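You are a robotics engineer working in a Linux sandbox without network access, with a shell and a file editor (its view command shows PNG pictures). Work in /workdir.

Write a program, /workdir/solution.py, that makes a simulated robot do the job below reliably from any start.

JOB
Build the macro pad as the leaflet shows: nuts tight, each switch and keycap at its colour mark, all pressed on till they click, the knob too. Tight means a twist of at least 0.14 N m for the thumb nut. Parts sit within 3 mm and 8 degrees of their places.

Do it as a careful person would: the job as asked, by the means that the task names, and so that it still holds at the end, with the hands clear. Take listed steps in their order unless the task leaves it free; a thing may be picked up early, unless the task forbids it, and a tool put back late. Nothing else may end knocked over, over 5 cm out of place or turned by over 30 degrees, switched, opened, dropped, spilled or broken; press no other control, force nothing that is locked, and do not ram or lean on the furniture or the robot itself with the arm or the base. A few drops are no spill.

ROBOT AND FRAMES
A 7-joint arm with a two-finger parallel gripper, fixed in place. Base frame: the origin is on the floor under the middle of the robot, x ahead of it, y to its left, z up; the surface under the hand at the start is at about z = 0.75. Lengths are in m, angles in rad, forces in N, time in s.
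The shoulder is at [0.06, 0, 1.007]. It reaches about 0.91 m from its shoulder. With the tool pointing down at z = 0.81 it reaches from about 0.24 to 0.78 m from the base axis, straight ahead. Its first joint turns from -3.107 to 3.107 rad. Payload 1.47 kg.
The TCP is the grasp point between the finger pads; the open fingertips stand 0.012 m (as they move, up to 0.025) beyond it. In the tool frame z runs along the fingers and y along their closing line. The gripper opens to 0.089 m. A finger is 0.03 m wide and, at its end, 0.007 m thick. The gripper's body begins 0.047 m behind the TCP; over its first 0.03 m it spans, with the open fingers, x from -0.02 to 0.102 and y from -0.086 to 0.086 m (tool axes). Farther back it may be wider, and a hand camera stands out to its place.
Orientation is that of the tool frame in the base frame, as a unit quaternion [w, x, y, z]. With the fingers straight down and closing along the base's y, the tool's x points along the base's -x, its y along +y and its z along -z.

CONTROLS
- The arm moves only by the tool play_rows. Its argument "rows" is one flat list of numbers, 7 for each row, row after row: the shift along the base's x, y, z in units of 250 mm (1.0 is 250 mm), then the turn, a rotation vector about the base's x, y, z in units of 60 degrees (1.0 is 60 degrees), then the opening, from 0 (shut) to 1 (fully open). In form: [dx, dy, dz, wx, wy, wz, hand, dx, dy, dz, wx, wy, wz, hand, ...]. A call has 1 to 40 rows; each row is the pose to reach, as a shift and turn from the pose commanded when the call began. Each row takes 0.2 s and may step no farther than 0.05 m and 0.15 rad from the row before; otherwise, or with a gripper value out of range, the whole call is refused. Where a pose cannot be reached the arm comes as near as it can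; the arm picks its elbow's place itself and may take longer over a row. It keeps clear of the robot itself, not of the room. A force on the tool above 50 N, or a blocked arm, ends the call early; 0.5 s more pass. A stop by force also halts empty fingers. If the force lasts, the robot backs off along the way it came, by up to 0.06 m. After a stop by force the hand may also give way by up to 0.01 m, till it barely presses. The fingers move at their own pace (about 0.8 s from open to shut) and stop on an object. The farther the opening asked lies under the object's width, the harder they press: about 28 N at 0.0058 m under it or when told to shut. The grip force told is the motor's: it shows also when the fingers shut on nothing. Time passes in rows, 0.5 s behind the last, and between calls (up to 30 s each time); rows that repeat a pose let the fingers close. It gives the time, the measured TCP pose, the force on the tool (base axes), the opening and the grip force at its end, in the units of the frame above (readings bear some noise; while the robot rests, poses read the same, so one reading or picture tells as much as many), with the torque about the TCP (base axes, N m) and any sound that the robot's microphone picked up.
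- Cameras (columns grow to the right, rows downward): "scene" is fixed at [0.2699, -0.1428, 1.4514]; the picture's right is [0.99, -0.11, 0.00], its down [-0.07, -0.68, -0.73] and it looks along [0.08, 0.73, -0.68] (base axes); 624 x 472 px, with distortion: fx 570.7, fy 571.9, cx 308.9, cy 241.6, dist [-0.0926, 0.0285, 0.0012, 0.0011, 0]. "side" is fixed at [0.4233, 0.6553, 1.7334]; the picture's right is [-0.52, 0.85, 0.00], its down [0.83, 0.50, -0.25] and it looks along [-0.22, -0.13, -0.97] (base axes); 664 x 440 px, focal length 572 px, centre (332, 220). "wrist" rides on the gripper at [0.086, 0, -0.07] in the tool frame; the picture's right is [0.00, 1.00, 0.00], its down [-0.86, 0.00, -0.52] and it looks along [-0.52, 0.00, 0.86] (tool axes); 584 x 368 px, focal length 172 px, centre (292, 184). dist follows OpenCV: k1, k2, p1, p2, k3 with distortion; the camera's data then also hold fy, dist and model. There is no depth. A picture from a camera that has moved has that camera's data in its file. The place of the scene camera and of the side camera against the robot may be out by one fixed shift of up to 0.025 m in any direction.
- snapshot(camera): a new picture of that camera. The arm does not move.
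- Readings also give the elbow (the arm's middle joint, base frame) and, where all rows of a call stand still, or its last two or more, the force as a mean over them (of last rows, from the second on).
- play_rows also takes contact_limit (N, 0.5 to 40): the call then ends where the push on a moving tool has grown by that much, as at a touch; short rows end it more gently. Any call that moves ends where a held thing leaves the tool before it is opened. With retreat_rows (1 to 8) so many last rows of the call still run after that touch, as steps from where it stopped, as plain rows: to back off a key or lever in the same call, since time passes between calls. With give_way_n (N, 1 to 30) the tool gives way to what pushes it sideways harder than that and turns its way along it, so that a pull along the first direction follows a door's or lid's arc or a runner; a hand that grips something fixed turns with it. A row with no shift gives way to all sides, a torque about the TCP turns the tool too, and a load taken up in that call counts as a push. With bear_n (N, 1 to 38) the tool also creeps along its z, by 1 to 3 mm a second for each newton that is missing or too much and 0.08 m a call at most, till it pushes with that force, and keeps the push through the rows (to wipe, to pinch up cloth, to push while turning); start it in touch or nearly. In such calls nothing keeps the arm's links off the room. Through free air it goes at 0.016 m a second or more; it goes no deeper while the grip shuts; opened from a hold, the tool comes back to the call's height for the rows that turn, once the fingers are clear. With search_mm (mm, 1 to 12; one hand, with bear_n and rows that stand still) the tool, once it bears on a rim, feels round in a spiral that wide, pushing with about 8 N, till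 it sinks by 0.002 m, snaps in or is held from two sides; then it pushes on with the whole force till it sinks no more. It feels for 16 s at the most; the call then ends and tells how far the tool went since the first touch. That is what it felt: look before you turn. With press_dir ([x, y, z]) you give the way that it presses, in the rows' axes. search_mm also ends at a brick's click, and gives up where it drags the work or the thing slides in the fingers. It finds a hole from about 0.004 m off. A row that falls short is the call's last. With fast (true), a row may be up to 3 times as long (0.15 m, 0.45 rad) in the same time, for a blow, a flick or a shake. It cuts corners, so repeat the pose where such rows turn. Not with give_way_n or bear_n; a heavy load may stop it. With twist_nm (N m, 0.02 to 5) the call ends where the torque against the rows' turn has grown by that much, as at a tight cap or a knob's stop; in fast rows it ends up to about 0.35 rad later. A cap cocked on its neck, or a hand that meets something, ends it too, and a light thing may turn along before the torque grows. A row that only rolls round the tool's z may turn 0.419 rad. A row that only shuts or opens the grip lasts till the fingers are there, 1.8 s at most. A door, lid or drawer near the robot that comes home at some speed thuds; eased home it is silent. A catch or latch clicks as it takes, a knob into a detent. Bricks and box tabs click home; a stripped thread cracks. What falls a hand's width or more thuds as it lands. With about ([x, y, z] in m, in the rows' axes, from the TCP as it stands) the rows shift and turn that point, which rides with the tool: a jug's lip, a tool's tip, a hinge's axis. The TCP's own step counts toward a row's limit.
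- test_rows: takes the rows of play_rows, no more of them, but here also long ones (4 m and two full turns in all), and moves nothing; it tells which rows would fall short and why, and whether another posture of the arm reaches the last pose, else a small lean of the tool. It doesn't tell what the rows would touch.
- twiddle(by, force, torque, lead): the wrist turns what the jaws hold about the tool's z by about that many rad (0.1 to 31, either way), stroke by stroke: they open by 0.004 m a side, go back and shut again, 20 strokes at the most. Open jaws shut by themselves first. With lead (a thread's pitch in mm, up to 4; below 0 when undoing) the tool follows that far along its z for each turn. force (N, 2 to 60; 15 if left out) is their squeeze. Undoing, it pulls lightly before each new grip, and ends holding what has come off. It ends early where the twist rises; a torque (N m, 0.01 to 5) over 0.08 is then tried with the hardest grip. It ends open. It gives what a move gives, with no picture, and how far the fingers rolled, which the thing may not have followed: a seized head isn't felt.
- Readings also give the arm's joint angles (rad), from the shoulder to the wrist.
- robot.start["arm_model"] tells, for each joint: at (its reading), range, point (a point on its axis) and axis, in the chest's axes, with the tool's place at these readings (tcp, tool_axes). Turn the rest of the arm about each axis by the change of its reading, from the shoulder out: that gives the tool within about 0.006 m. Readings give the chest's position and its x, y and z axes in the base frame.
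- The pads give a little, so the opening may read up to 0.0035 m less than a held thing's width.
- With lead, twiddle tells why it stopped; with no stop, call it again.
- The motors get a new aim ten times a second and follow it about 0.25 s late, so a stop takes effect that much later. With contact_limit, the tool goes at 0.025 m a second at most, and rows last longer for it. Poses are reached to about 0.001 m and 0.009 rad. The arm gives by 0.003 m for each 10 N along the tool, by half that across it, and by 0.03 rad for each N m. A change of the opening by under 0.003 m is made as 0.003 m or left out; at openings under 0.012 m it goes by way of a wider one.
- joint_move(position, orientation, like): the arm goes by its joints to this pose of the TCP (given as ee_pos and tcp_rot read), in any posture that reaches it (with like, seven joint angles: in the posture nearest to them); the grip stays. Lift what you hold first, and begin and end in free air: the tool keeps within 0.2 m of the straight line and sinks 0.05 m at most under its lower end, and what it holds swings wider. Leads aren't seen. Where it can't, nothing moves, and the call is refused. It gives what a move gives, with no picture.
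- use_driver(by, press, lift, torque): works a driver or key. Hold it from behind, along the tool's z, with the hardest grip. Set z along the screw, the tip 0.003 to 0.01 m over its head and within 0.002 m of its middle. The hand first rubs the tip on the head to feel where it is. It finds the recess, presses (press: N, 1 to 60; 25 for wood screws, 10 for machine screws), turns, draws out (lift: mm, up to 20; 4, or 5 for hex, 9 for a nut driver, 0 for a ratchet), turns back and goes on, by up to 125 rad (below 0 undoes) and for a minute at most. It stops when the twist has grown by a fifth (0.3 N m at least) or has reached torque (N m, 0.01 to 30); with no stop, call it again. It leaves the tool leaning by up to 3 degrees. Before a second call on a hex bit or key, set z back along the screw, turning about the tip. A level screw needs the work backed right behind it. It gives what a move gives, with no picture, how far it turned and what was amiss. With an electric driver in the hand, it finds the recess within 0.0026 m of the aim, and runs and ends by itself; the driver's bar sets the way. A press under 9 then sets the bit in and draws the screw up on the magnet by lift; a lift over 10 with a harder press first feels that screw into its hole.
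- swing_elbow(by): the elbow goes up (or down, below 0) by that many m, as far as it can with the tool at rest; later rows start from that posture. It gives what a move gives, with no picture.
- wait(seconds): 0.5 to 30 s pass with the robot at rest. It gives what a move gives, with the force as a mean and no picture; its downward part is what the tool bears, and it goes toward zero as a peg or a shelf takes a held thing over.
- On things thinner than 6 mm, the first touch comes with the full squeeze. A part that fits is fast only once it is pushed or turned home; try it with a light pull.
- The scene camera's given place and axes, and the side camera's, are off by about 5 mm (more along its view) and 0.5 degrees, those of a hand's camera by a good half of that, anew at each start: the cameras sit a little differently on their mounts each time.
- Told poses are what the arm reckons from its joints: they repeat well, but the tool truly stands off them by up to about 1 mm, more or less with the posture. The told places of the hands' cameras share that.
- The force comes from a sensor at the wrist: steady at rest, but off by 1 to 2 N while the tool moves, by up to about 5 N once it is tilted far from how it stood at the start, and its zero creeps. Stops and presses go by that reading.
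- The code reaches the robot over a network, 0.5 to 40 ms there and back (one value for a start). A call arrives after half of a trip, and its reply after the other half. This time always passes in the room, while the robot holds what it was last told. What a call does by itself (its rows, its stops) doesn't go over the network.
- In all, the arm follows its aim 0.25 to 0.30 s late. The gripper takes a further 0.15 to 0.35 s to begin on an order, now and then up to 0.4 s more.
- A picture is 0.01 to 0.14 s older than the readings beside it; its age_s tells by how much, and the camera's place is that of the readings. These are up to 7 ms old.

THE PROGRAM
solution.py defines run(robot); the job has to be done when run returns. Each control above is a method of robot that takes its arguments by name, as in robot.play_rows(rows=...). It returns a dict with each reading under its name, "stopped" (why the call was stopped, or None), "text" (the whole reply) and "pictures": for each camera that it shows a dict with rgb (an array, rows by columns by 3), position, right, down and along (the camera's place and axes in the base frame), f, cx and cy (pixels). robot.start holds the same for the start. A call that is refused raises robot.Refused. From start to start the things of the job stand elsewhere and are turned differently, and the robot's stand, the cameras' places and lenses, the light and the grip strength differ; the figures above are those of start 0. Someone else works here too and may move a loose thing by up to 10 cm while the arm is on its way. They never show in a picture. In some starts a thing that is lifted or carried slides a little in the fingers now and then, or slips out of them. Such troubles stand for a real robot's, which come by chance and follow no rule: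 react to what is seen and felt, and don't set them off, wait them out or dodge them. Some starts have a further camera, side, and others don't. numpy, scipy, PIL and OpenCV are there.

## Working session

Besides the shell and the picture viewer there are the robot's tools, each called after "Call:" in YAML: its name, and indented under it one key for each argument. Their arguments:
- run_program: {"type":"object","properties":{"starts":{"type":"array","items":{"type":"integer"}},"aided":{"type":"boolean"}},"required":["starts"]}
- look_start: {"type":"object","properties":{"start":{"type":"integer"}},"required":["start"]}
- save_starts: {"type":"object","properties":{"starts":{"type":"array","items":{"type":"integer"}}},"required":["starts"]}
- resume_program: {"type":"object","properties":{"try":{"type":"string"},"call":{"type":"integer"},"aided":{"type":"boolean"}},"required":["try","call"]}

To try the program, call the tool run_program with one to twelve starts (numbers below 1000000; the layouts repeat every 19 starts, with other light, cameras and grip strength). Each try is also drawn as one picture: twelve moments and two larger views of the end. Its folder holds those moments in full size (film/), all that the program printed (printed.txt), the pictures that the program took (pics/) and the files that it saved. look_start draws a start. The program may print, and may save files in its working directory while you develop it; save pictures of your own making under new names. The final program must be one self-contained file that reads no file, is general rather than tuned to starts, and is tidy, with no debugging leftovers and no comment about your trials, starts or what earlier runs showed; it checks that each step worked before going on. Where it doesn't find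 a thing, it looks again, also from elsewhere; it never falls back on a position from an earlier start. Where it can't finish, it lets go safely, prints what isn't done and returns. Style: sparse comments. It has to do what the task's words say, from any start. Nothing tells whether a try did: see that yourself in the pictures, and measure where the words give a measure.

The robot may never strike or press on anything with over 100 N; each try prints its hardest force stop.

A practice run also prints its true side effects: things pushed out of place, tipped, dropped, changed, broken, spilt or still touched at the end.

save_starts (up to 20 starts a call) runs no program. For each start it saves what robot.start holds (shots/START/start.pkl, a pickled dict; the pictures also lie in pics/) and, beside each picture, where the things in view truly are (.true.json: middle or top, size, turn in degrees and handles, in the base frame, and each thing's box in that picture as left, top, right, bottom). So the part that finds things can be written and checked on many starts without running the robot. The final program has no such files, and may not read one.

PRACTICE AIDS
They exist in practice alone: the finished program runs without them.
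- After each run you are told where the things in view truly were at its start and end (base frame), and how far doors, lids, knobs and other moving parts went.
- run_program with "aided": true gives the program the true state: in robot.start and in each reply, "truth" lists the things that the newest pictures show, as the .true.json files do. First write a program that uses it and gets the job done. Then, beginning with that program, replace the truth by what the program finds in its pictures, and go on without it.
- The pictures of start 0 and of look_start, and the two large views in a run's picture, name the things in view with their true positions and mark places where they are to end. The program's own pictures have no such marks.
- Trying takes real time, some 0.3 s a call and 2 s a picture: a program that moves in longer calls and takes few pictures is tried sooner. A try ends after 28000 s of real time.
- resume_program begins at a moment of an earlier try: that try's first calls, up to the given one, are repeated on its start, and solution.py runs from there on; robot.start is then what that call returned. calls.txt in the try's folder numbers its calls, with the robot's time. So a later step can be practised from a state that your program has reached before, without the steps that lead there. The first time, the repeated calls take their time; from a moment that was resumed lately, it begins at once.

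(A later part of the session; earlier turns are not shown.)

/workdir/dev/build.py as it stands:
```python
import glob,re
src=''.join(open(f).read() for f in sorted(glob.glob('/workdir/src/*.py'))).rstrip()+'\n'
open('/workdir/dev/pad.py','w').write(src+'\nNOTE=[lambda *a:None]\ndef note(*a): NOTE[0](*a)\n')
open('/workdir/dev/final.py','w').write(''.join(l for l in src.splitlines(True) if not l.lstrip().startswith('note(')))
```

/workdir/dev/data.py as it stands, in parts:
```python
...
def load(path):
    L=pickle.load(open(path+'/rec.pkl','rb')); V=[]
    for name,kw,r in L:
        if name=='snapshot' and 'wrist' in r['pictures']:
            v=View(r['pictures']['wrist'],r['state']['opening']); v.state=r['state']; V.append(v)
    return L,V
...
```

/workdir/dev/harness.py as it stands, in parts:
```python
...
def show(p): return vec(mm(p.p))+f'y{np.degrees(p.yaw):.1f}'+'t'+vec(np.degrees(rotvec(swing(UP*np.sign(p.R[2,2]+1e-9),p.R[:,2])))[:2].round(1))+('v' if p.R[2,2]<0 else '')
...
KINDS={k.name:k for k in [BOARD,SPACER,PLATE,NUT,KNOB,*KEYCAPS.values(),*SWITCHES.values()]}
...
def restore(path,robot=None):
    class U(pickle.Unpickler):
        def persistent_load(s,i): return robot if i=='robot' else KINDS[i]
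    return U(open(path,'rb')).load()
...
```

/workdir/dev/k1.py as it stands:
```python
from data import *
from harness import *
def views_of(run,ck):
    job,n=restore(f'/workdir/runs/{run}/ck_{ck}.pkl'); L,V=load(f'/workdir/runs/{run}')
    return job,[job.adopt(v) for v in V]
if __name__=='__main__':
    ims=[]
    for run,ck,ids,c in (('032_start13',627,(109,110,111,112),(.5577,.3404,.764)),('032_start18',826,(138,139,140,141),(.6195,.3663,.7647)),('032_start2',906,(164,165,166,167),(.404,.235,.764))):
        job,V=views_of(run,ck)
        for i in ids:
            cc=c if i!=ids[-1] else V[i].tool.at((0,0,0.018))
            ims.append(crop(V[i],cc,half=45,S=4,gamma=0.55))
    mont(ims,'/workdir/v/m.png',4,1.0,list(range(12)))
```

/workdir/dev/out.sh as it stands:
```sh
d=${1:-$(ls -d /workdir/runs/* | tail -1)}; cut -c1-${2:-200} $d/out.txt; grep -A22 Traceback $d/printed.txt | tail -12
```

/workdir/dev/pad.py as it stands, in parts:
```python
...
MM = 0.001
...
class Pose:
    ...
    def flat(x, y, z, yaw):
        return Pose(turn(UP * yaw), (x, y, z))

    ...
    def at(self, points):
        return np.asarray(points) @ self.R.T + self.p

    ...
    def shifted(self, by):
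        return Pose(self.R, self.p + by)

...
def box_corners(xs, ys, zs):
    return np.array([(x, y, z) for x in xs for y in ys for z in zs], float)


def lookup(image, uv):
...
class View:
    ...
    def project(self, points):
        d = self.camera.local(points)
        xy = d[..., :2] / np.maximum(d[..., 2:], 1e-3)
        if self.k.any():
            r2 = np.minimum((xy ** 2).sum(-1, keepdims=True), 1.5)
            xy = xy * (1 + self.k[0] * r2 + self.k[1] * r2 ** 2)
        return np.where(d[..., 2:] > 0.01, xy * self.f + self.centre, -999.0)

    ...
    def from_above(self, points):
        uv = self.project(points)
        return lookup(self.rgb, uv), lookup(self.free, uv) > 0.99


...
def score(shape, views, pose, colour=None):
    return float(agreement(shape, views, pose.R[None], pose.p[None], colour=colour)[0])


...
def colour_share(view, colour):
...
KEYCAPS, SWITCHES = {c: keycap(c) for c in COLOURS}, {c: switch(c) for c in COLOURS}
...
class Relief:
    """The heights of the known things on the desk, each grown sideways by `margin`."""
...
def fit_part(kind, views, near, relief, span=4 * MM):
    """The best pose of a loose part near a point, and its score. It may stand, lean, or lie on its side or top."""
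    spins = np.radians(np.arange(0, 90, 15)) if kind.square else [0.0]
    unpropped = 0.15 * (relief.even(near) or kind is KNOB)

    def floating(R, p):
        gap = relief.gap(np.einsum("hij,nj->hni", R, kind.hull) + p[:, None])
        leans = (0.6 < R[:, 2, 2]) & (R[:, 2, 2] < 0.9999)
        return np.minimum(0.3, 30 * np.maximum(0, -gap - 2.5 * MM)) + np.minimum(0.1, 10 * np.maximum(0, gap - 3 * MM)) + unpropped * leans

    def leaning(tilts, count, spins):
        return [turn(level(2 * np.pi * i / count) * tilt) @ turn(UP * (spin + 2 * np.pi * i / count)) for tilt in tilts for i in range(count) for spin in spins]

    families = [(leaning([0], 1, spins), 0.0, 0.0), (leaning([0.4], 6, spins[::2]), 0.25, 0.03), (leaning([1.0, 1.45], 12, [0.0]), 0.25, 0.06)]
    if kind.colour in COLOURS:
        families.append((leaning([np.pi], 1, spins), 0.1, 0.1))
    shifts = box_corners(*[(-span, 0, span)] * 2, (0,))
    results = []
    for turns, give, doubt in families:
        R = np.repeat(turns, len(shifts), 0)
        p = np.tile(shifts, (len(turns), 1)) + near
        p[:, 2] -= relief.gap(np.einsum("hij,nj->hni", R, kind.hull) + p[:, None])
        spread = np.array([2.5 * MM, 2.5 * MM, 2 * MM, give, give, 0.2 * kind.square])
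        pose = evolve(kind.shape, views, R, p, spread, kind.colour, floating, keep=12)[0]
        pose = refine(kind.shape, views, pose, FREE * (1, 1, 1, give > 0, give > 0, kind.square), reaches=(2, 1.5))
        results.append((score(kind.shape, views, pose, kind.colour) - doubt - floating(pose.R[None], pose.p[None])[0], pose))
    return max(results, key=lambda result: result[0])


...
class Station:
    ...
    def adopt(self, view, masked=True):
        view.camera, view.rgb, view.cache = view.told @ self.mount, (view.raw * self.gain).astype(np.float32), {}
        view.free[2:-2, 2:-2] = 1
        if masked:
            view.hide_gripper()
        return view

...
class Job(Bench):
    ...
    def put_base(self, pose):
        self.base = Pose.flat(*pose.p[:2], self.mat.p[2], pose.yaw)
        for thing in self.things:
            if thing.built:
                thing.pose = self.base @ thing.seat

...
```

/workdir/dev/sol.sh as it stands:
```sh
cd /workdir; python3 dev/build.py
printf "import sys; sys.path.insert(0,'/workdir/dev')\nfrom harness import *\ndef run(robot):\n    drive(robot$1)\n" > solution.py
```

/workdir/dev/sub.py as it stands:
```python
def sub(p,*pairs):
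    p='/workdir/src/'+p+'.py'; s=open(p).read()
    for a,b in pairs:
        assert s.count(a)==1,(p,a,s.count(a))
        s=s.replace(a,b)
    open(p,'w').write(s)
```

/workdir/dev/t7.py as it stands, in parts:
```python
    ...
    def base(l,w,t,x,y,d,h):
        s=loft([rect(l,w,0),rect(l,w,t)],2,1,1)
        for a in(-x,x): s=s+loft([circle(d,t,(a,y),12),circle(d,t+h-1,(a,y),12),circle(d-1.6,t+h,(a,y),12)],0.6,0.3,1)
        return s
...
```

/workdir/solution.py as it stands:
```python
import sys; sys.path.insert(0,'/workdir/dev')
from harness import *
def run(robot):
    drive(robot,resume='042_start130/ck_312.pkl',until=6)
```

View /workdir/v/m.png

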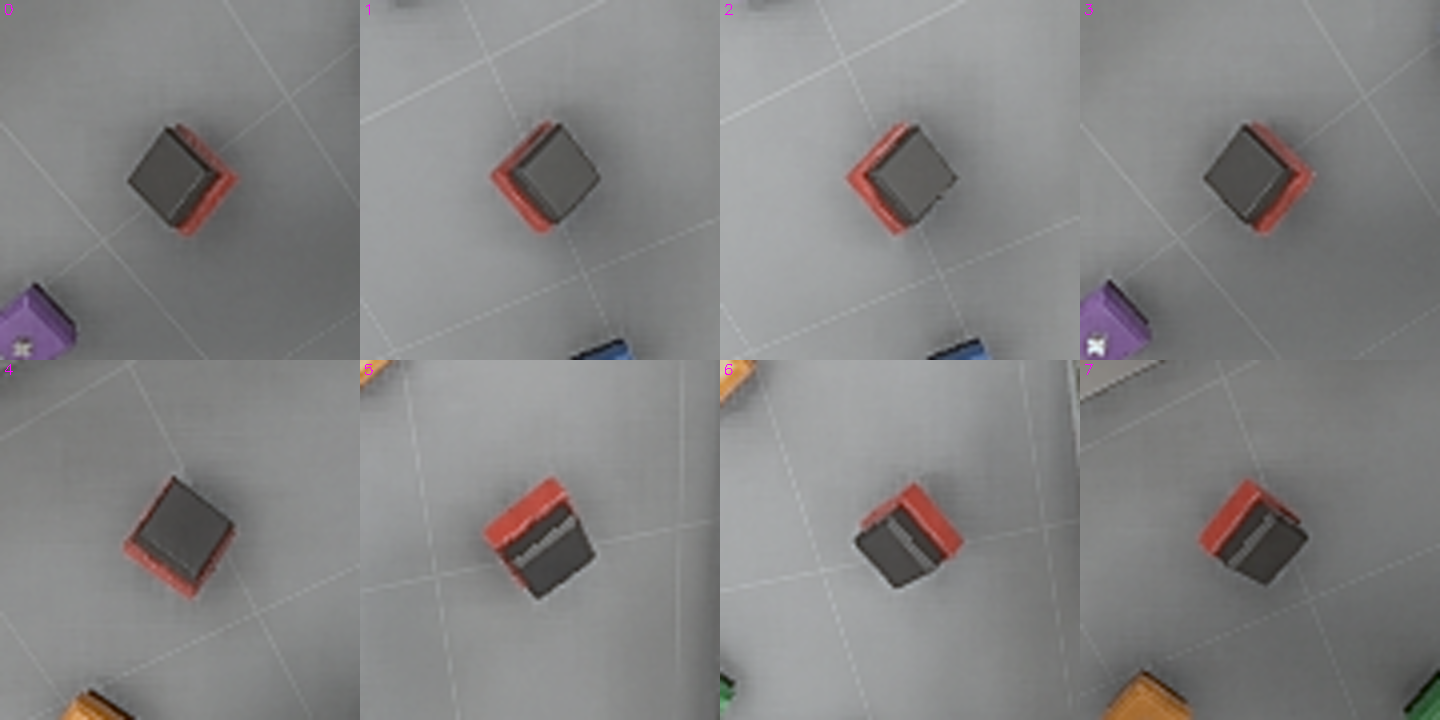

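```bash
cd /workdir && cat src/c_fit.py; sed -n 1,142p src/b_view.py
```

```text
# ---------------------------------------------------------------- fitting edge models to pictures

class Shape:
    """Points along a solid's edges, with the edge direction and the two faces that meet there.
    Outline points weigh 1, creases `crease`; `rim` marks the outline of the coloured body."""

    FIELDS = ("points", "along", "face_a", "face_b", "length", "crease", "rim")

    def __init__(self, rows):
        self.rows = rows
        for name, column in zip(self.FIELDS, zip(*rows)):
            setattr(self, name, np.array(column, np.float32))
        self.depth_a = (self.points * self.face_a).sum(1)
        self.depth_b = (self.points * self.face_b).sum(1)

    def __add__(self, other):
        return Shape(self.rows + other.rows)

    def lowered(self, by):
        return Shape([(row[0] - by * UP, *row[1:]) for row in self.rows])

    def crosswise(self):
        return Shape([row for row in self.rows if abs(row[1][0]) < 0.7])

    def seen(self, view, R, p):
        """For a batch of poses: pixel, image normal and weight of each point, and whether it is outline."""
        R, p = np.asarray(R, np.float32), np.asarray(p, np.float32)
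        offset = p - view.camera.p.astype(np.float32)
        eye = -np.einsum("hji,hj->hi", R, offset)
        a, b = eye @ self.face_a.T > self.depth_a, eye @ self.face_b.T > self.depth_b
        camera = view.camera.R.astype(np.float32)
        into = (camera.T @ R).transpose(1, 0, 2)
        X = into @ self.points.T + (offset @ camera).T[..., None]
        T = into @ self.along.T
        depth = np.maximum(X[2], 0.01)
        x, y = X[0] / depth, X[1] / depth
        tx, ty = T[0] - x * T[2], T[1] - y * T[2]
        size = np.sqrt(tx * tx + ty * ty) + 1e-6
        uv = np.stack([x, y], -1) * np.float32(view.f[0]) + view.centre.astype(np.float32)
        outline = a ^ b
        weight = (outline + (a & b) * self.crease) * self.length * np.minimum(size, 1) * (X[2] > 0.02)
        return uv, np.stack([ty / size, -tx / size], -1), weight, outline


def edge_rows(start, end, face_a, face_b, spacing, crease, rim):
    length = np.linalg.norm(end - start)
    n = max(1, round(length / spacing))
    return [(start + (end - start) * (i + 0.5) / n, (end - start) / length, face_a, face_b, length / n / MM, crease, rim) for i in range(n)]


def rect(x, y, z, at=(0, 0)):
    return (np.array([(-x, -y, 2 * z), (x, -y, 2 * z), (x, y, 2 * z), (-x, y, 2 * z)]) / 2 + (*at, 0)) * MM


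def circle(diameter, z, at=(0, 0), sides=20):
    return np.array([level(2 * np.pi * i / sides) * diameter / 2 + (*at, z) for i in range(sides)]) * MM


def cross(length, width, z):
    arm = np.array([(length, -width, 2 * z), (length, width, 2 * z), (width, width, 2 * z)]) / 2 * MM
    return np.concatenate([arm @ turn(UP * np.pi / 2 * i).T for i in range(4)])


def loft(rings, spacing, crease=0.0, rim=0.0, hole=False, foot=True):
    """A solid (or a hole) through level rings, from the bottom up."""
    spacing, k, rows = spacing * MM, len(rings[0]), []
    walls = [unit(np.cross(np.roll(low, -1, 0) - low, high - low)) * (-1 if hole else 1) for low, high in zip(rings, rings[1:])]
    faces = [np.tile(-UP, (k, 1))] + walls + [np.tile(UP, (k, 1))]
    for j, ring in enumerate(rings):
        for i in range(k):
            if j or foot:
                rows += edge_rows(ring[i], ring[(i + 1) % k], faces[j][i], faces[j + 1][i], spacing, crease, rim)
            if j and not hole and rings[j][0, 2] - rings[j - 1][0, 2] > 2.5 * MM:
                rows += edge_rows(rings[j - 1][i], ring[i], faces[j][i - 1], faces[j][i], spacing, crease * (k == 4) / 2, rim)
    return Shape(rows)


def decal(ring, spacing, face=UP):
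    return Shape([row for a, b in zip(ring, np.roll(ring, -1, 0)) for row in edge_rows(a, b, face, 0 * face, spacing * MM, 0, 0)])


CHANNELS = np.array([(0.33, 0.34, 0.33), (0.6, -0.6, 0), (0.35, 0.35, -0.7)], np.float32)
FAINT = 0.02


def gradients(view, blur):
    image = cv2.GaussianBlur(view.rgb @ CHANNELS.T, (0, 0), blur)
    gx, gy = (cv2.Sobel(image, -1, *order, ksize=1, scale=0.5) for order in ((1, 0), (0, 1)))
    return gx, gy, cv2.GaussianBlur(image[..., 0], (0, 0), 5)[..., None] + 30


def edge_field(view, blur):
    """Edge direction (as a double angle), its length rising to 1 with the contrast."""
    if ("field", blur) not in view.cache:
        gx, gy, light = gradients(view, max(0.7, blur * 0.6))
        tensor = np.dstack([(gx * gx).sum(2), (gy * gy).sum(2), (gx * gy).sum(2)]) / light ** 2
        xx, yy, xy = cv2.GaussianBlur(tensor, (0, 0), blur * 0.7).transpose(2, 0, 1)
        power = xx + yy
        peak = cv2.dilate(power, np.ones((2 * int(blur + 1) + 1,) * 2))
        view.cache["field", blur] = np.dstack([xx - yy, 2 * xy]) / (np.sqrt(power * peak) + (FAINT / blur) ** 2)[..., None]
    return view.cache["field", blur]


def agreement(shape, views, R, p, blur=1.0, colour=None):
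    """How well each pose of a batch explains the pictures: about 0 for chance, near 1 for a fit."""
    total, weights, wanted = np.zeros((3, len(p)))
    tint, rims = np.zeros((2, len(p)))
    for view in views:
        uv, normal, weight, outline = shape.seen(view, R, p)
        wanted += weight.sum(1)
        weight = weight * lookup(view.free, uv)
        field = lookup(edge_field(view, blur), uv)
        nx, ny = normal[..., 0], normal[..., 1]
        total += (weight * (field[..., 0] * (nx * nx - ny * ny) + field[..., 1] * 2 * nx * ny)).sum(1)
        weights += weight.sum(1)
        if colour:
            outward = uv - view.project(p)[:, None].astype(np.float32)
            step = normal * (np.sign((outward * normal).sum(-1)) * (1.2 + 0.6 * blur))[..., None]
            share, rim = colour_share(view, colour), weight * outline * shape.rim
            tint += (rim * (lookup(share, uv - step) - lookup(share, uv + step))).sum(1)
            rims += rim.sum(1)
    cover = np.minimum(1, weights / np.maximum(0.3 * wanted, 1e-6))
    edges = total / np.maximum(weights, 1e-6)
    return cover * ((edges + tint / np.maximum(rims, 1e-6)) / 2 if colour else edges)


def score(shape, views, pose, colour=None):
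    return float(agreement(shape, views, pose.R[None], pose.p[None], colour=colour)[0])


def evolve(shape, views, R, p, spread, colour=None, allowed=None, axes=np.eye(3), rounds=8, keep=24, brood=10):
    """Random search from the given poses. `spread` is the first step along and about `axes`."""
    rng = np.random.default_rng(0)
    for i in range(rounds + 1):
        blur = 2.0 if i < rounds / 2 else 1.0
        scores = np.concatenate([agreement(shape, views, R[j:j + 500], p[j:j + 500], blur, colour) for j in range(0, len(p), 500)])
        if allowed:
            scores = scores - allowed(R, p)
        best = np.argsort(-scores)[:keep if i < rounds - 2 else keep // 3]
        if i == rounds:
            return [Pose(R[j], p[j]) for j in best]
        R, p = np.repeat(R[best], brood, 0), np.repeat(p[best], brood, 0)
        steps = rng.normal(size=(len(p), 6)) * spread * 0.8 ** i * rng.uniform(0.2, 1, (len(p), 1))
        steps[::brood] = 0
        R, p = turn(steps[:, 3:] @ axes.T) @ R, p + steps[:, :3] @ axes.T


def edge_offsets(shape, view, pose, reach):
    """For each visible model point: where it is, its image normal, how far off the picture's edge lies, and a weight."""
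    uv, normal, weight, _ = (a[0] for a in shape.seen(view, pose.R[None], pose.p[None]))
    use = (weight > 0) & (lookup(view.free, uv + 2 * normal) > 0.99) & (lookup(view.free, uv - 2 * normal) > 0.99)
    if use.sum() < 3:
        return np.zeros((0, 3)), np.zeros((0, 2)), np.zeros(0), np.zeros(0)
    uv, normal, weight = uv[use], normal[use], weight[use]
    offsets = np.arange(-reach - 0.5, reach + 0.6, 0.5, dtype=np.float32)
    if "gradients" not in view.cache:
        view.cache["gradients"] = gradients(view, 0.6)
    gx, gy, light = view.cache["gradients"]
    slope = 0
    for aside in (-1, 0, 1):
        at = (uv + aside * normal[:, ::-1] * (1, -1))[:, None] + offsets[:, None] * normal[:, None]
        at = at.astype(np.float32)
        slope = slope + sum(cv2.remap(g, at, None, cv2.INTER_CUBIC) * normal[:, i, None, None] for i, g in enumerate((gx, gy))) / 3
    strength = np.linalg.norm(slope, axis=2) / lookup(light, uv)
    mid = strength[:, 1:-1]
    peaks = mid * (mid >= strength[:, :-2]) * (mid >= strength[:, 2:]) * np.exp(-0.5 * (offsets[1:-1] / reach) ** 2)
    i, k = np.arange(len(uv)), peaks.argmax(1) + 1
    left, top, right = strength[i, k - 1], strength[i, k], strength[i, k + 1]
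    offset = offsets[k] + 0.25 * (left - right) / np.minimum(left - 2 * top + right, -1e-6)
    weight = weight * (peaks.max(1) > 0) * top ** 2 / (top ** 2 + (1.5 * FAINT) ** 2)
    return pose.at(shape.points[use]), normal, np.clip(offset, -reach - 1, reach + 1), weight


def refine(shape, views, pose, freedom, axes=np.eye(3), reaches=(3, 2, 2, 1.5, 1.5)):
    """Least-squares fit to the edges. `freedom` is the prior spread along and about `axes`."""
    freedom, moved = np.asarray(freedom, float), np.zeros(6)
    for reach in reaches:
        rows, targets, weights = [], [], []
        for view in views:
            X, normal, offset, weight = edge_offsets(shape, view, pose, reach)
            flows = [np.broadcast_to(a, X.shape) for a in axes.T] + [np.cross(a, X - pose.p) for a in axes.T]
            here = view.project(X)
            rows.append(np.array([((view.project(X + 1e-5 * f) - here) * normal).sum(1) / 1e-5 for f in flows]).T * freedom)
            targets.append(offset)
            weights.append(weight)
        J, y, w = np.concatenate(rows), np.concatenate(targets), np.concatenate(weights)
        step = np.zeros(6)
        for width in (reach, reach / 2, reach / 3):
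            robust = w / (1 + ((y - J @ step) / width) ** 2) ** 2
            step = np.linalg.solve((J.T * robust) @ J + np.eye(6), (J.T * robust) @ y - moved)
        moved += step
        step = step * freedom
        pose = Pose(turn(axes @ step[3:]) @ pose.R, pose.p + axes @ step[:3])
    return pose


FREE = np.array([0.01, 0.01, 0.01, 0.3, 0.3, 0.3])
FLAT = FREE * (1, 1, 0, 0, 0, 1)

COLOURS = ("red", "orange", "yellow", "green", "blue", "purple")
# hue, its tolerance, and the saturation at which a pixel begins to count and counts fully
TINTS = {"red": (3, 11, 0.2, 0.45), "orange": (24, 7, 0.48, 0.66), "yellow": (47, 9, 0.25, 0.5), "green": (127, 22, 0.12, 0.3),
         "blue": (220, 20, 0.17, 0.38), "purple": (273, 22, 0.15, 0.33), "brass": (40, 8, 0.4, 0.62), "board": (143, 18, 0.12, 0.3)}


def colour_share(view, colour):
    if colour not in view.cache:
        if "hsv" not in view.cache:
            view.cache["hsv"] = hue_sat(cv2.GaussianBlur(view.rgb, (0, 0), 0.6))
        hue, sat, value = view.cache["hsv"]
        centre, width, low, high = TINTS[colour]
        share = ramp(abs(wrap(hue - centre, 360)), width * 1.2, width * 0.5) * ramp(sat, low, high) * ramp(value, 15, 30)
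        view.cache[colour] = share.astype(np.float32)
    return view.cache[colour]


# ---------------------------------------------------------------- pictures

CAMERA_IN_TOOL = Pose([[0, -0.8556, -0.5176], [1, 0, 0], [0, -0.5176, 0.8556]], (0.0863, 0, -0.0691))
FINGER_HALF, FINGER_THICK = 15.5 * MM, 7.3 * MM


def tip_depth(opening):
    """How far the fingertips stand beyond the TCP; they swing on an arc."""
    return float(np.sqrt(0.053 ** 2 - (opening / 2 - 0.0095) ** 2) - 0.0277)


def box_corners(xs, ys, zs):
    return np.array([(x, y, z) for x in xs for y in ys for z in zs], float)


def lookup(image, uv):
    flat = np.ascontiguousarray(uv, np.float32).reshape(-1, 2)
    n = len(flat)
    grid = np.zeros((-(-n // 512) * 512, 2), np.float32)
    grid[:n] = flat
    out = cv2.remap(image, grid.reshape(-1, 512, 2), None, cv2.INTER_LINEAR)
    return out.reshape(len(grid), -1)[:n].reshape(uv.shape[:-1] + image.shape[2:])


class View:
    """A picture with its camera. `free` marks the pixels that the gripper doesn't hide."""

    def __init__(self, picture, opening=None):
        self.raw = np.asarray(picture["rgb"], np.float32)
        u, _, vt = np.linalg.svd(np.array([picture["right"], picture["down"], picture["along"]], float).T)
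        self.told = self.camera = Pose(u @ vt, picture["position"])
        self.tool = self.told @ CAMERA_IN_TOOL.inverse()
        self.f = np.array([picture["f"], picture.get("fy", picture["f"])])
        self.centre = np.array([picture["cx"], picture["cy"]]) - 0.5
        self.k = np.asarray(picture.get("dist", [0, 0]), float)[:2]
        self.opening = opening
        self.rgb = self.raw
        self.free = np.ones(self.raw.shape[:2], np.float32)
        self.free[:2] = self.free[-2:] = self.free[:, :2] = self.free[:, -2:] = 0
        self.cache = {}

    def project(self, points):
        d = self.camera.local(points)
        xy = d[..., :2] / np.maximum(d[..., 2:], 1e-3)
        if self.k.any():
            r2 = np.minimum((xy ** 2).sum(-1, keepdims=True), 1.5)
            xy = xy * (1 + self.k[0] * r2 + self.k[1] * r2 ** 2)
        return np.where(d[..., 2:] > 0.01, xy * self.f + self.centre, -999.0)

    def rays(self, uv):
        xy = (np.asarray(uv) - self.centre) / self.f
        return unit(np.concatenate([xy, np.ones_like(xy[..., :1])], -1) @ self.camera.R.T)

    def on_plane(self, uv, z):
        d = self.rays(uv)
        return self.camera.p + d * ((z - self.camera.p[2]) / d[..., 2:])

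    def hide(self, points, margin=2):
        uv = self.project(points)
        hull = cv2.convexHull(np.round(uv[uv[:, 0] != -999]).astype(np.int32))
        if hull is not None:
            cv2.fillConvexPoly(self.free, hull, 0)
            if margin:
                cv2.polylines(self.free, [hull], True, 0, 2 * margin + 1)

    def without(self, things):
        view = copy.copy(self)
        view.free = self.free.copy()
        for points in things:
            view.hide(points, 1)
        return view

    def hide_gripper(self, margin=3):
        half, tip = self.opening / 2, tip_depth(self.opening)
        self.free[318:] = 0
        for s in (-1, 1):
            pad = box_corners((-0.015, 0.015), (s * half, s * (half + 0.007)), (tip - 0.04, tip))
            heel = box_corners((-0.013, 0.013), (s * half, s * (half + 0.013)), (tip - 0.055, tip - 0.017))
            link = np.r_[box_corners((-0.017, 0.017), (s * (half + 0.002), s * (half + 0.02)), (tip - 0.037,)),
                         box_corners((-0.017, 0.017), (s * 0.012, s * (half * 0.7 + 0.052)), (-0.047,))]
            for solid in (pad, heel, link):
                self.hide(self.tool.at(solid), margin)

    def from_above(self, points):
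        uv = self.project(points)
        return lookup(self.rgb, uv), lookup(self.free, uv) > 0.99


def plane_grid(frame, xs, ys, step):
    gx, gy = np.meshgrid(np.arange(xs[0], xs[1], step), np.arange(ys[0], ys[1], step))
    return frame.at(np.dstack([gx, gy, np.zeros_like(gx)]))


def ramp(value, low, high):
    return np.clip((value - low) / (high - low), 0, 1)


def hue_sat(rgb):
    hsv = cv2.cvtColor(np.ascontiguousarray(rgb, np.float32), cv2.COLOR_RGB2HSV)
    return hsv[..., 0], hsv[..., 1], hsv[..., 2]


def bar_kernel(size, length, width, yaw, step, centre=(0, 0)):
    axis = (np.arange(size) - size // 2) * step
    gx, gy = np.meshgrid(axis, axis)
    a, b = gx * np.cos(yaw) + gy * np.sin(yaw), gy * np.cos(yaw) - gx * np.sin(yaw)
    inside = ramp(length / 2 - abs(a - centre[0]), -step / 2, step / 2) * ramp(width / 2 - abs(b - centre[1]), -step / 2, step / 2)
    return inside.astype(np.float32)


def correlate(image, kernel):
    return cv2.filter2D(np.asarray(image, np.float32), -1, kernel, borderType=cv2.BORDER_CONSTANT)


MAT_SIZE = (0.659, 0.259, 0.006)


def find_mat(views, z):
    """The grey mat on the wooden desk, roughly. Its frame has y pointing away from the robot."""
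    step = 0.008
    grid = plane_grid(Pose.flat(0, 0, z, 0), (-1.1, 1.1), (-1.1, 1.1), step)
    grey, wood = np.zeros((2,) + grid.shape[:2], np.float32)
    for view in views:
        rgb, seen = view.from_above(grid)
        hue, sat, value = hue_sat(rgb)
        light = value / np.median(view.rgb.max(2))
        wood += seen * ramp(sat, 0.35, 0.5) * (abs(hue - 26) < 14) * ramp(light, 0.4, 0.8)
        grey += seen * ramp(sat, 0.27, 0.15) * ramp(light, 0.35, 0.55) * ramp(value, 215, 185)
    reach = np.linalg.norm(grid[..., :2], axis=2)
    best = (-np.inf, None)
    for yaw in np.radians(np.arange(0, 180, 2.5)):
        inner = bar_kernel(111, *MAT_SIZE[:2], yaw, step)
        ring = bar_kernel(111, MAT_SIZE[0] + 0.12, MAT_SIZE[1] + 0.04, yaw, step) - inner
        score = correlate(grey - wood, inner / inner.sum()) + 0.6 * correlate(wood - grey, ring / ring.sum())
        score[(reach < 0.25) | (reach > 0.8)] = -np.inf
        spot = np.unravel_index(score.argmax(), score.shape)
        if score[spot] > best[0]:
            away = np.cross(UP, level(yaw)) @ grid[spot] > 0
            best = (score[spot], Pose.flat(*grid[spot], yaw if away else yaw - np.pi))
    return best[1], float(best[0])
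```

```bash
cd /workdir/dev && cat > z2.py <<'E'
from k1 import *
import glob,re
out=[]
for d in sorted(glob.glob('/workdir/runs/03[345]_*'))+['/workdir/runs/043_start130']:
    run=os.path.basename(d); cks=sorted(int(re.findall(r'ck_(\d+)',f)[0]) for f in glob.glob(d+'/ck_*.pkl'))
    if not cks: continue
    try: job,n=restore(f'{d}/ck_{cks[0]}.pkl'); L,V=load(d)
    except Exception as e: print(run,e); continue
    row=[]
    for l in open(d+'/out.txt'):
        m=re.match(r'\d+/(\d+) confirm (\w+) (switch|keycap) ([\d.]+) \[(\S+) (\S+) (\S+)\]y(\S+)t\[0 0\]$',l.strip())
        if not m: continue
        i=int(m[1]); kind=KINDS[m[2]+' '+m[3]]; pose=Pose.flat(float(m[5])*MM,float(m[6])*MM,float(m[7])*MM,np.radians(float(m[8])))
        a,z=(4.5,11.6) if m[3]=='switch' else (5.6,10.9)
        spots=pose.at(box_corners((-a,a),(-a,a),(z,))*MM-UP*kind.height/2)
        sh=[lookup(colour_share(v,kind.colour),v.project(spots)).mean() for v in (job.adopt(V[j]) for j in (i-2,i-1))]
        row.append(f'{m[2][0]}{m[3][0]}{np.mean(sh):.2f}')
    print(run,' '.join(row)); del V
E
python3 z2.py
```

```text
033_start103 rs1.00 os0.99 ys1.00 ys0.96 gs1.00 bs1.00 ps1.00 rk1.00 ok0.99 yk1.00 gk1.00 bk1.00 pk0.99
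033_start104 rs1.00 os0.90 ys0.98 gs1.00 bs1.00 ps1.00 rk1.00 ok0.86 yk0.73 gk1.00 bk1.00 pk0.92
033_start106 rs1.00 os0.90 ys1.00 gs1.00 bs1.00 ps1.00 rk1.00 ok0.97 yk0.98 gk0.99 bk1.00 pk1.00
033_start107 rs1.00 os0.96 ys1.00 gs1.00 bs1.00 ps1.00 rk1.00 ok1.00 yk0.99 gk1.00 bk1.00 pk0.97
033_start108 rs1.00 rs0.99 os0.98 ys1.00 gs1.00 bs1.00 ps1.00 rk1.00 ok0.99 yk1.00 gk1.00 bk1.00 pk1.00
034_start114 rs1.00 os0.99 os1.00 ys1.00 ys1.00 gs1.00 bs1.00 bs0.83 ps1.00 rk1.00 ok0.96 yk1.00 gk0.98 bk1.00 pk1.00
034_start115 rs1.00 os0.85 ys1.00 gs1.00 bs1.00 ps1.00 rk1.00 ok1.00 yk1.00 gk1.00 bk1.00 pk1.00
034_start117 rs1.00 os0.96 ys1.00 gs1.00 bs1.00 ps1.00 rk1.00 ok0.99 yk1.00 yk0.95 yk1.00 yk1.00 yk1.00 yk0.99 yk1.00 yk1.00 yk1.00 yk1.00 yk1.00 yk0.99 yk0.95 yk1.00
034_start118 rs1.00 os0.92 ys1.00 gs1.00 bs1.00 ps1.00 rk1.00 rk1.00 ok1.00 yk0.99 yk1.00 gk1.00 bk1.00 pk1.00
034_start119 rs1.00 os0.85 ys1.00 gs1.00 bs1.00 ps1.00 rk0.99 ok0.62 yk1.00 gk0.98 bk0.98 pk1.00
034_start120 rs1.00 rs1.00 os0.96 ys1.00 gs1.00 gs0.87 bs1.00 ps1.00 rk1.00 ok0.99 yk1.00 gk1.00 bk1.00 pk1.00
035_start117 rs1.00 os0.96 ys1.00 gs1.00 bs1.00 ps1.00 rk1.00 ok0.99 yk1.00 gk0.99 bk1.00 pk0.96
035_start121 rs1.00 os0.93 ys1.00 gs1.00 bs1.00 ps1.00 rk1.00 ok0.99 ok0.98 yk1.00 gk1.00 bk1.00 pk1.00
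035_start124 rs1.00 os0.89 ys1.00 gs1.00 bs1.00 ps1.00 rk1.00 ok0.69 yk1.00 gk1.00 bk1.00 pk1.00
035_start128 
035_start129 rs1.00 os0.84 ys1.00 gs1.00 bs1.00 ps1.00 rk1.00 ok0.98 yk1.00 gk1.00 bk1.00 pk1.00
035_start130 rs1.00 os0.70 ys0.66 gs1.00 bs1.00 ps1.00 rk1.00 ok0.70 yk0.50 gk1.00 bk0.99 pk0.98
043_start130 rs0.48 rs0.50 rs0.49 rs0.50 rs0.50 rs0.47 rs0.50 rs0.48 rs0.45 rs0.50 rs0.42 rs0.28
```

```bash
cd /workdir && python3 - <<'E'
import sys; sys.path.insert(0,'dev')
from sub import sub
sub('e_parts',("families.append((leaning([np.pi], 1, spins), 0.1, 0.1))","families.append((leaning([np.pi], 1, spins) + leaning([2.7], 12, [0.0]), 0.2, 0.1))"))
E
python3 dev/build.py; cd dev; cat > z3.py <<'E'
from k1 import *
job,V=views_of('043_start130',662)
t=job.things[5]
for i,c in ((34,(.304,.4126,.764)),(36,(.304,.4126,.764)),(41,(.2264,.5173,.764)),(48,(.2264,.5173,.764)),(55,(.2264,.5173,.764)),(60,(.2264,.5173,.764)),(65,(.2264,.5173,.764)),(70,(.2264,.5173,.764)),(75,(.2264,.5173,.764))):
    vs=V[i-2:i]
    m,p=fit_part(t.kind,vs,np.array(c),Relief(job.mat))
    print(i,round(m,2),show(p),round(score(t.kind.shape,vs,p,'red'),2), [v.from_above(p.at(np.array([[0,0,.0077]])))[0].round() for v in vs])
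E
python3 z3.py
```

```text
34 0.47 [304.1 412.6 763.1]y-32.1t[-17.2 15.3]v 0.57 [array([[41., 40., 38.]], dtype=float32), array([[55., 55., 55.]], dtype=float32)]
36 0.48 [303.6 412.3 761.9]y-30.4t[-19.6 11.8]v 0.58 [array([[56., 55., 54.]], dtype=float32), array([[43., 43., 41.]], dtype=float32)]
41 0.52 [226.5 517.4 763.9]y72.6t[0 0] 0.52 [array([[39., 38., 36.]], dtype=float32), array([[34., 32., 31.]], dtype=float32)]
48 0.49 [226.8 519 764.1]y72.9t[0 0] 0.49 [array([[35., 32., 30.]], dtype=float32), array([[25., 24., 22.]], dtype=float32)]
55 0.47 [226.6 519.8 764.2]y73.0t[0 0] 0.47 [array([[45., 45., 44.]], dtype=float32), array([[38., 38., 36.]], dtype=float32)]
60 0.5 [227.1 520.2 764.4]y76.7t[0 0] 0.5 [array([[29., 27., 26.]], dtype=float32), array([[38., 36., 36.]], dtype=float32)]
65 0.48 [226.8 518.4 764.7]y73.4t[0 0] 0.48 [array([[57., 57., 56.]], dtype=float32), array([[51., 50., 49.]], dtype=float32)]
70 0.5 [227.2 519.7 764.5]y66.3t[0 0] 0.5 [array([[40., 38., 36.]], dtype=float32), array([[27., 25., 23.]], dtype=float32)]
75 0.51 [225.8 518.3 764]y69.8t[0 0] 0.51 [array([[36., 34., 32.]], dtype=float32), array([[33., 30., 28.]], dtype=float32)]
```

```bash
cd /workdir/dev && sed -i "s|spots=pose.at(box_corners((-a,a),(-a,a),(z,))\*MM-UP\*kind.height/2)|spots=pose.at(box_corners((-1,1),(-1,1),(0,))*MM+UP*kind.height/2)|; s|sh=\[lookup(colour_share(v,kind.colour),v.project(spots)).mean()|sh=[v.from_above(spots)[0].max()|; s|{np.mean(sh):.2f}|{np.max(sh):.0f}|" z2.py && python3 z2.py
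```

```text
033_start103 rs192 os185 ys188 ys179 gs143 bs176 ps135 rk195 ok186 yk65 gk190 bk135 pk109
033_start104 rs158 os165 ys161 gs150 bs134 ps145 rk172 ok172 yk71 gk164 bk147 pk144
033_start106 rs154 os174 ys150 gs140 bs135 ps158 rk196 ok178 yk72 gk197 bk141 pk115
033_start107 rs160 os179 ys183 gs147 bs161 ps171 rk198 ok184 yk70 gk198 bk119 pk132
033_start108 rs166 rs153 os178 ys154 gs122 bs172 ps136 rk195 ok194 yk57 gk218 bk126 pk110
034_start114 rs161 os182 os173 ys185 ys150 gs151 bs169 bs181 ps163 rk186 ok208 yk71 gk191 bk138 pk135
034_start115 rs154 os160 ys164 gs137 bs132 ps129 rk166 ok165 yk53 gk158 bk126 pk120
034_start117 rs152 os184 ys175 gs166 bs139 ps175 rk210 ok186 yk71 yk70 yk71 yk157 yk65 yk72 yk204 yk81 yk56 yk207 yk60 yk67 yk84 yk61
034_start118 rs154 os167 ys147 gs131 bs133 ps140 rk183 rk187 ok168 yk66 yk60 gk187 bk125 pk102
034_start119 rs148 os171 ys150 gs140 bs153 ps131 rk179 ok182 yk57 gk180 bk147 pk118
034_start120 rs190 rs189 os181 ys175 gs171 gs179 bs171 ps172 rk183 ok197 yk72 gk206 bk127 pk141
035_start117 rs165 os180 ys160 gs169 bs166 ps173 rk214 ok192 yk69 gk185 bk143 pk135
035_start121 rs152 os149 ys133 gs151 bs106 ps140 rk173 ok169 ok171 yk51 gk188 bk114 pk109
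035_start124 rs156 os164 ys158 gs154 bs121 ps145 rk181 ok194 yk50 gk186 bk131 pk113
035_start128 
035_start129 rs139 os156 ys153 gs131 bs157 ps134 rk184 ok195 yk67 gk192 bk132 pk106
035_start130 rs152 os158 ys170 gs162 bs157 ps164 rk186 ok172 yk71 gk178 bk125 pk134
043_start130 rs48 rs55 rs67 rs58 rs53 rs46 rs47 rs53 rs51 rs51 rs66 rs46
```

```bash
cd /workdir && python3 - <<'E'
import sys; sys.path.insert(0,'dev')
from sub import sub
sub('e_parts',("""        results.append((score(kind.shape, views, pose, kind.colour) - doubt - floating(""","""        if kind in SWITCHES.values() and pose.tilt < 0.8:
            # a switch shows a bright stem, or else its dark underside
            stem = pose.at(box_corners((-MM, MM), (-MM, MM), (kind.height / 2,)))
            doubt += 0.2 * all(view.from_above(stem)[0].max() < 80 for view in views)
        results.append((score(kind.shape, views, pose, kind.colour) - doubt - floating("""))
E
python3 dev/build.py; cd dev; python3 z3.py | cut -c1-70
```

```text
34 0.47 [304.1 412.6 763.1]y-32.1t[-17.2 15.3]v 0.57 [array([[41., 40.
36 0.48 [303.6 412.3 761.9]y-30.4t[-19.6 11.8]v 0.58 [array([[56., 55.
41 0.52 [225.8 517.4 762.6]y-107.4t[7.7 28.4]v 0.62 [array([[36., 35.,
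48 0.45 [226.9 519.5 761.1]y161.7t[30.6 -9.5]v 0.55 [array([[115.,  34
55 0.46 [226.6 519.7 762.3]y164.3t[15.2 1]v 0.56 [array([[27., 22., 21
60 0.48 [226.5 520.4 763.8]y-106.0t[5 26.1]v 0.58 [array([[112.,  41.,
65 0.47 [226.9 518.5 763.2]y-18.2t[-14.5 9.7]v 0.57 [array([[29., 22.,
70 0.5 [227.5 519.5 763]y-17.7t[-12.1 -21.1]v 0.6 [array([[49., 48., 4
75 0.47 [229 517 764]y-108.5t[26.8 81.8]v 0.53 [array([[36., 35., 33.]
```

```bash
cd /workdir && python3 - <<'E'
import sys; sys.path.insert(0,'dev')
from sub import sub
sub('h_bench',("0.34 if lenient and kind is KNOB else 0.45","0.34 if lenient and (kind is KNOB or pose.tilt > TOPPLED) else 0.45"),("A knob on its side shows but faintly.","A toppled part shows but faintly."))
E
bash dev/sol.sh ",resume='043_start130/ck_662.pkl',until=6"
```

```text
(no output)
```

Call:
resume_program:
  try: "043_start130"
  call: 662

```text
start 130: the program ran to its end; ended at 1194 s after 101 calls; force stops 0; side effects: none; picture: runs/044_start130/film.png
truly, at the start (base frame, m): circuit board middle [0.111, 0.779, 0.771], turned 104.0 degrees; spacer frame middle [0.013, 0.578, 0.766], turned -45.0 degrees; switch plate middle [0.078, 0.63, 0.765], turned 140.0 degrees; thumb nut middle [0.5, 0.411, 0.76], turned 41.0 degrees; thumb nut middle [0.479, 0.355, 0.761], turned -45.0 degrees; red key switch middle [0.301, 0.407, 0.764], turned -45.0 degrees; orange key switch middle [0.177, 0.524, 0.764], turned -20.0 degrees; yellow key switch middle [0.412, 0.377, 0.764], turned 178.0 degrees; green key switch middle [0.203, 0.456, 0.764], turned 170.0 degrees; blue key switch middle [0.336, 0.371, 0.764], turned -45.0 degrees; purple key switch middle [0.265, 0.442, 0.764], turned -45.0 degrees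; red keycap middle [0.146, 0.421, 0.761], turned 52.0 degrees; orange keycap middle [0.275, 0.286, 0.761], turned 143.0 degrees; yellow keycap middle [0.162, 0.371, 0.761], turned 76.0 degrees; green keycap middle [0.319, 0.302, 0.761], turned 28.0 degrees; blue keycap middle [0.103, 0.436, 0.761], turned 47.0 degrees
truly, at the end (base frame, m): circuit board middle [0.317, 0.516, 0.779], turned -45.0 degrees; spacer frame middle [0.318, 0.515, 0.774], turned -45.0 degrees; switch plate middle [0.317, 0.516, 0.776], turned -45.0 degrees; thumb nut middle [0.252, 0.593, 0.783], turned -58.0 degrees; thumb nut middle [0.395, 0.45, 0.783], turned 11.0 degrees; red key switch middle [0.267, 0.568, 0.78], turned -135.0 degrees; orange key switch middle [0.178, 0.524, 0.764], turned -20.0 degrees; yellow key switch middle [0.412, 0.377, 0.764], turned 178.0 degrees; green key switch middle [0.203, 0.457, 0.764], turned 170.0 degrees; blue key switch middle [0.336, 0.372, 0.764], turned -45.0 degrees; purple key switch middle [0.265, 0.442, 0.764], turned -45.0 degrees; red keycap middle [0.146, 0.422, 0.761], turned 52.0 degrees; orange keycap middle [0.275, 0.287, 0.761], turned 143.0 degrees; yellow keycap middle [0.162, 0.372, 0.761], turned 76.0 degrees; green keycap middle [0.319, 0.302, 0.761], turned 28.0 degrees; blue keycap middle [0.103, 0.437, 0.761], turned 47.0 degrees
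```

```bash
cd /workdir && bash dev/out.sh runs/044_start130 150 | grep -v "  #\|hover\| pad \|stroke\|pull\|nut on\|pushed" | head -60
```

```text
-- red switch call 662 0s
666/2 confirm red switch 0.44 [303.8 412.3 762.3]y-29.5t[-19.8 10.9]v
666/2 search red switch [303.9 412.5 763.1]y-31.8t[-17 16]v
670/4 confirm red switch 0.48 [303.9 412.4 762.2]y-30.5t[-19.8 11.6]v
670/4 grasp False 6.75 0.48 15.5m 25.5m [0 -5.4 -26.4]y-90.0t[5.8 -0]
674/5 touched [0.6 0.3 -0.1]mm 0.4m
676/5 gripped 15.7m 25.30 [0.5 0.1 1.5] -0.0m
679/6 in hand 0.59 [0.1 -0 0.1]y-0.0t[-0 -0]
679/6 set down [301.5 415.7 782.2]y59.9t[54.5 -31.7]v
-- red switch call 685 17s
685/6 twisted [0.9 0.6 0.2 2.8 0 -1.3 -0.1]
688/6 untwisted [0.8 -0 0.2 2.1 -0 1 0]
692/8 confirm red switch 0.47 [312 433.5 762.5]y147.8t[13.8 -13.9]v
692/8 grasp False 8.88 0.89 16.2m 26.2m [-1.5 13.6 -14.8]y90.0t[19 4.7]
696/9 touched [0.2 0.3 0.2]mm 0.4m
698/9 gripped 15.7m 24.80 [-0.2 0.8 1.3] -0.3m
701/10 in hand 0.55 [0.3 -0 -0.4]y0.0t[-0 18.9]
701/10 set down [304.9 421.8 780.6]y59.9t[54.5 -31.7]v
-- red switch call 707 33s
707/10 twisted [1.5 0.6 -0.4 2.8 -0.1 -1.3 0.3]
710/10 untwisted [1.5 -0 -0.5 2.1 0 1 0]
714/12 confirm red switch 0.66 [311.7 434.2 764.6]y148.6t[70.4 -42.7]v
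714/12 grasp False 8.38 0.70 15.8m 25.8m [0.3 18.6 5.6]y90.0t[82.3 -1.5]
719/13 gripped 15.7m 24.10 [0.1 0.7 1] -0.0m
722/14 in hand 0.55 [0.2 -0 0.2]y0.0t[-0 0]
722/14 set down [304.9 421.6 780.9]y59.9t[54.5 -31.7]v
-- red switch call 728 45s
728/14 twisted [0.7 0.6 0.4 2.8 0.1 -1.3 -0.2]
731/14 untwisted [0.6 0 0.5 2.1 0 1 0]
735/16 confirm red switch 0.82 [308.7 429 764]y60.2t[0 0]
735/16 grasp True 0.15 0.39 15.5m 25.5m [0 -5 23.2]y90.0t[0 0]v
740/17 gripped 15.7m 25.10 [-0.1 0.8 1.1] -0.0m
745/18 in hand 0.59 [-0.1 -0 -0]y0.0t[0 -0]
751/18 search -0.2m [0.6 -2.7 -7.8]mm False stopped in row 10: it sank and bears again, or is held from two sides;
752/18 bear -0.5m False
761/18 press 16 [-1.2 -4.9 14.9] True -0.4m
761/18 BUILT red switch
ALL DONE
end 763 91s
```

```bash
cd /workdir && cat >> dev/harness.py <<'E'
def lose_base(job):
    old=job.measure_base
    def mb():
        old(); del job.measure_base; job.put_base(job.base.shifted(job.mat.R[:,0]*0.05-job.mat.R[:,1]*0.03)); job.bases=[job.base]*2; print('BASE LOST')
    job.measure_base=mb
E
bash dev/sol.sh ",until=3,hook=lose_base"
```

```text
(no output)
```

Call:
run_program:
  starts: [133,136]

```text
start 133: the program ran to its end; ended at 259 s after 175 calls; force stops 0; side effects: none; picture: runs/045_start133/film.png
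truly, at the start (base frame, m): circuit board middle [0.084, 0.786, 0.774], turned -50.0 degrees; spacer frame middle [0.01, 0.687, 0.763], turned 132.0 degrees; switch plate middle [0.109, 0.675, 0.765], turned -45.0 degrees; thumb nut middle [0.467, 0.409, 0.761], turned 160.0 degrees; thumb nut middle [0.547, 0.437, 0.76], turned 124.0 degrees; red key switch middle [0.336, 0.442, 0.764], turned -45.0 degrees; orange key switch middle [0.2, 0.568, 0.764], turned 44.0 degrees; yellow key switch middle [0.426, 0.386, 0.764], turned 155.0 degrees; green key switch middle [0.301, 0.525, 0.764], turned 54.0 degrees; blue key switch middle [0.371, 0.407, 0.764], turned -45.0 degrees; purple key switch middle [0.336, 0.493, 0.764], turned 35.0 degrees; red keycap middle [0.23, 0.43, 0.761], turned -146.0 degrees; orange keycap middle [0.34, 0.374, 0.761], turned -175.0 degrees; yellow keycap middle [0.228, 0.359, 0.759], turned 158.0 degrees; green keycap middle [0.321, 0.267, 0.759], turned -67.0 degrees; blue keycap middle [0.242, 0.504, 0.761], turned -131.0 degrees
truly, at the end (base frame, m): circuit board middle [0.354, 0.552, 0.779], turned -45.0 degrees; spacer frame middle [0.353, 0.552, 0.774], turned -45.0 degrees; switch plate middle [0.354, 0.552, 0.777], turned -45.0 degrees; thumb nut middle [0.467, 0.409, 0.761], turned 160.0 degrees; thumb nut middle [0.547, 0.437, 0.76], turned 123.0 degrees; red key switch middle [0.336, 0.442, 0.764], turned -45.0 degrees; orange key switch middle [0.2, 0.568, 0.764], turned 44.0 degrees; yellow key switch middle [0.426, 0.386, 0.764], turned 155.0 degrees; green key switch middle [0.301, 0.525, 0.764], turned 54.0 degrees; blue key switch middle [0.371, 0.407, 0.764], turned -45.0 degrees; purple key switch middle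 [0.336, 0.493, 0.764], turned 35.0 degrees; red keycap middle [0.23, 0.43, 0.761], turned -146.0 degrees; orange keycap middle [0.34, 0.374, 0.761], turned -175.0 degrees; yellow keycap middle [0.228, 0.359, 0.759], turned 155.0 degrees; green keycap middle [0.32, 0.267, 0.759], turned -65.0 degrees; blue keycap middle [0.242, 0.504, 0.761], turned -131.0 degrees

start 136: the program ran to its end; ended at 219 s after 162 calls; force stops 0; side effects: none; picture: runs/045_start136/film.png
truly, at the start (base frame, m): circuit board middle [0.027, 0.651, 0.775], turned -66.0 degrees; spacer frame middle [0.013, 0.508, 0.766], turned -45.0 degrees; switch plate middle [0.074, 0.569, 0.765], turned -45.0 degrees; thumb nut middle [0.455, 0.282, 0.761], turned -144.0 degrees; thumb nut middle [0.501, 0.272, 0.761], turned -132.0 degrees; red key switch middle [0.294, 0.354, 0.764], turned -12.0 degrees; orange key switch middle [0.21, 0.448, 0.764], turned 80.0 degrees; yellow key switch middle [0.392, 0.304, 0.764], turned 142.0 degrees; green key switch middle [0.23, 0.407, 0.764], turned -45.0 degrees; blue key switch middle [0.318, 0.325, 0.764], turned 80.0 degrees; purple key switch middle [0.229, 0.351, 0.764], turned -29.0 degrees; red keycap middle [0.18, 0.357, 0.761], turned -45.0 degrees; orange keycap middle [0.286, 0.251, 0.761], turned -45.0 degrees; yellow keycap middle [0.161, 0.292, 0.76], turned -136.0 degrees; green keycap middle [0.299, 0.168, 0.761], turned -44.0 degrees; blue keycap middle [0.097, 0.348, 0.759], turned -94.0 degrees
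truly, at the end (base frame, m): circuit board middle [0.318, 0.445, 0.779], turned -45.0 degrees; spacer frame middle [0.318, 0.445, 0.774], turned -45.0 degrees; switch plate middle [0.318, 0.445, 0.777], turned -45.0 degrees; thumb nut middle [0.455, 0.282, 0.761], turned -144.0 degrees; thumb nut middle [0.501, 0.272, 0.761], turned -132.0 degrees; red key switch middle [0.294, 0.354, 0.764], turned -12.0 degrees; orange key switch middle [0.21, 0.448, 0.764], turned 80.0 degrees; yellow key switch middle [0.392, 0.304, 0.764], turned 142.0 degrees; green key switch middle [0.23, 0.407, 0.764], turned -45.0 degrees; blue key switch middle [0.318, 0.325, 0.764], turned 80.0 degrees; purple key switch middle [0.229, 0.351, 0.764], turned -29.0 degrees; red keycap middle [0.18, 0.357, 0.761], turned -45.0 degrees; orange keycap middle [0.286, 0.251, 0.761], turned -45.0 degrees; yellow keycap middle [0.161, 0.293, 0.76], turned -135.0 degrees; green keycap middle [0.299, 0.168, 0.761], turned -44.0 degrees; blue keycap middle [0.096, 0.348, 0.759], turned -94.0 degrees
```

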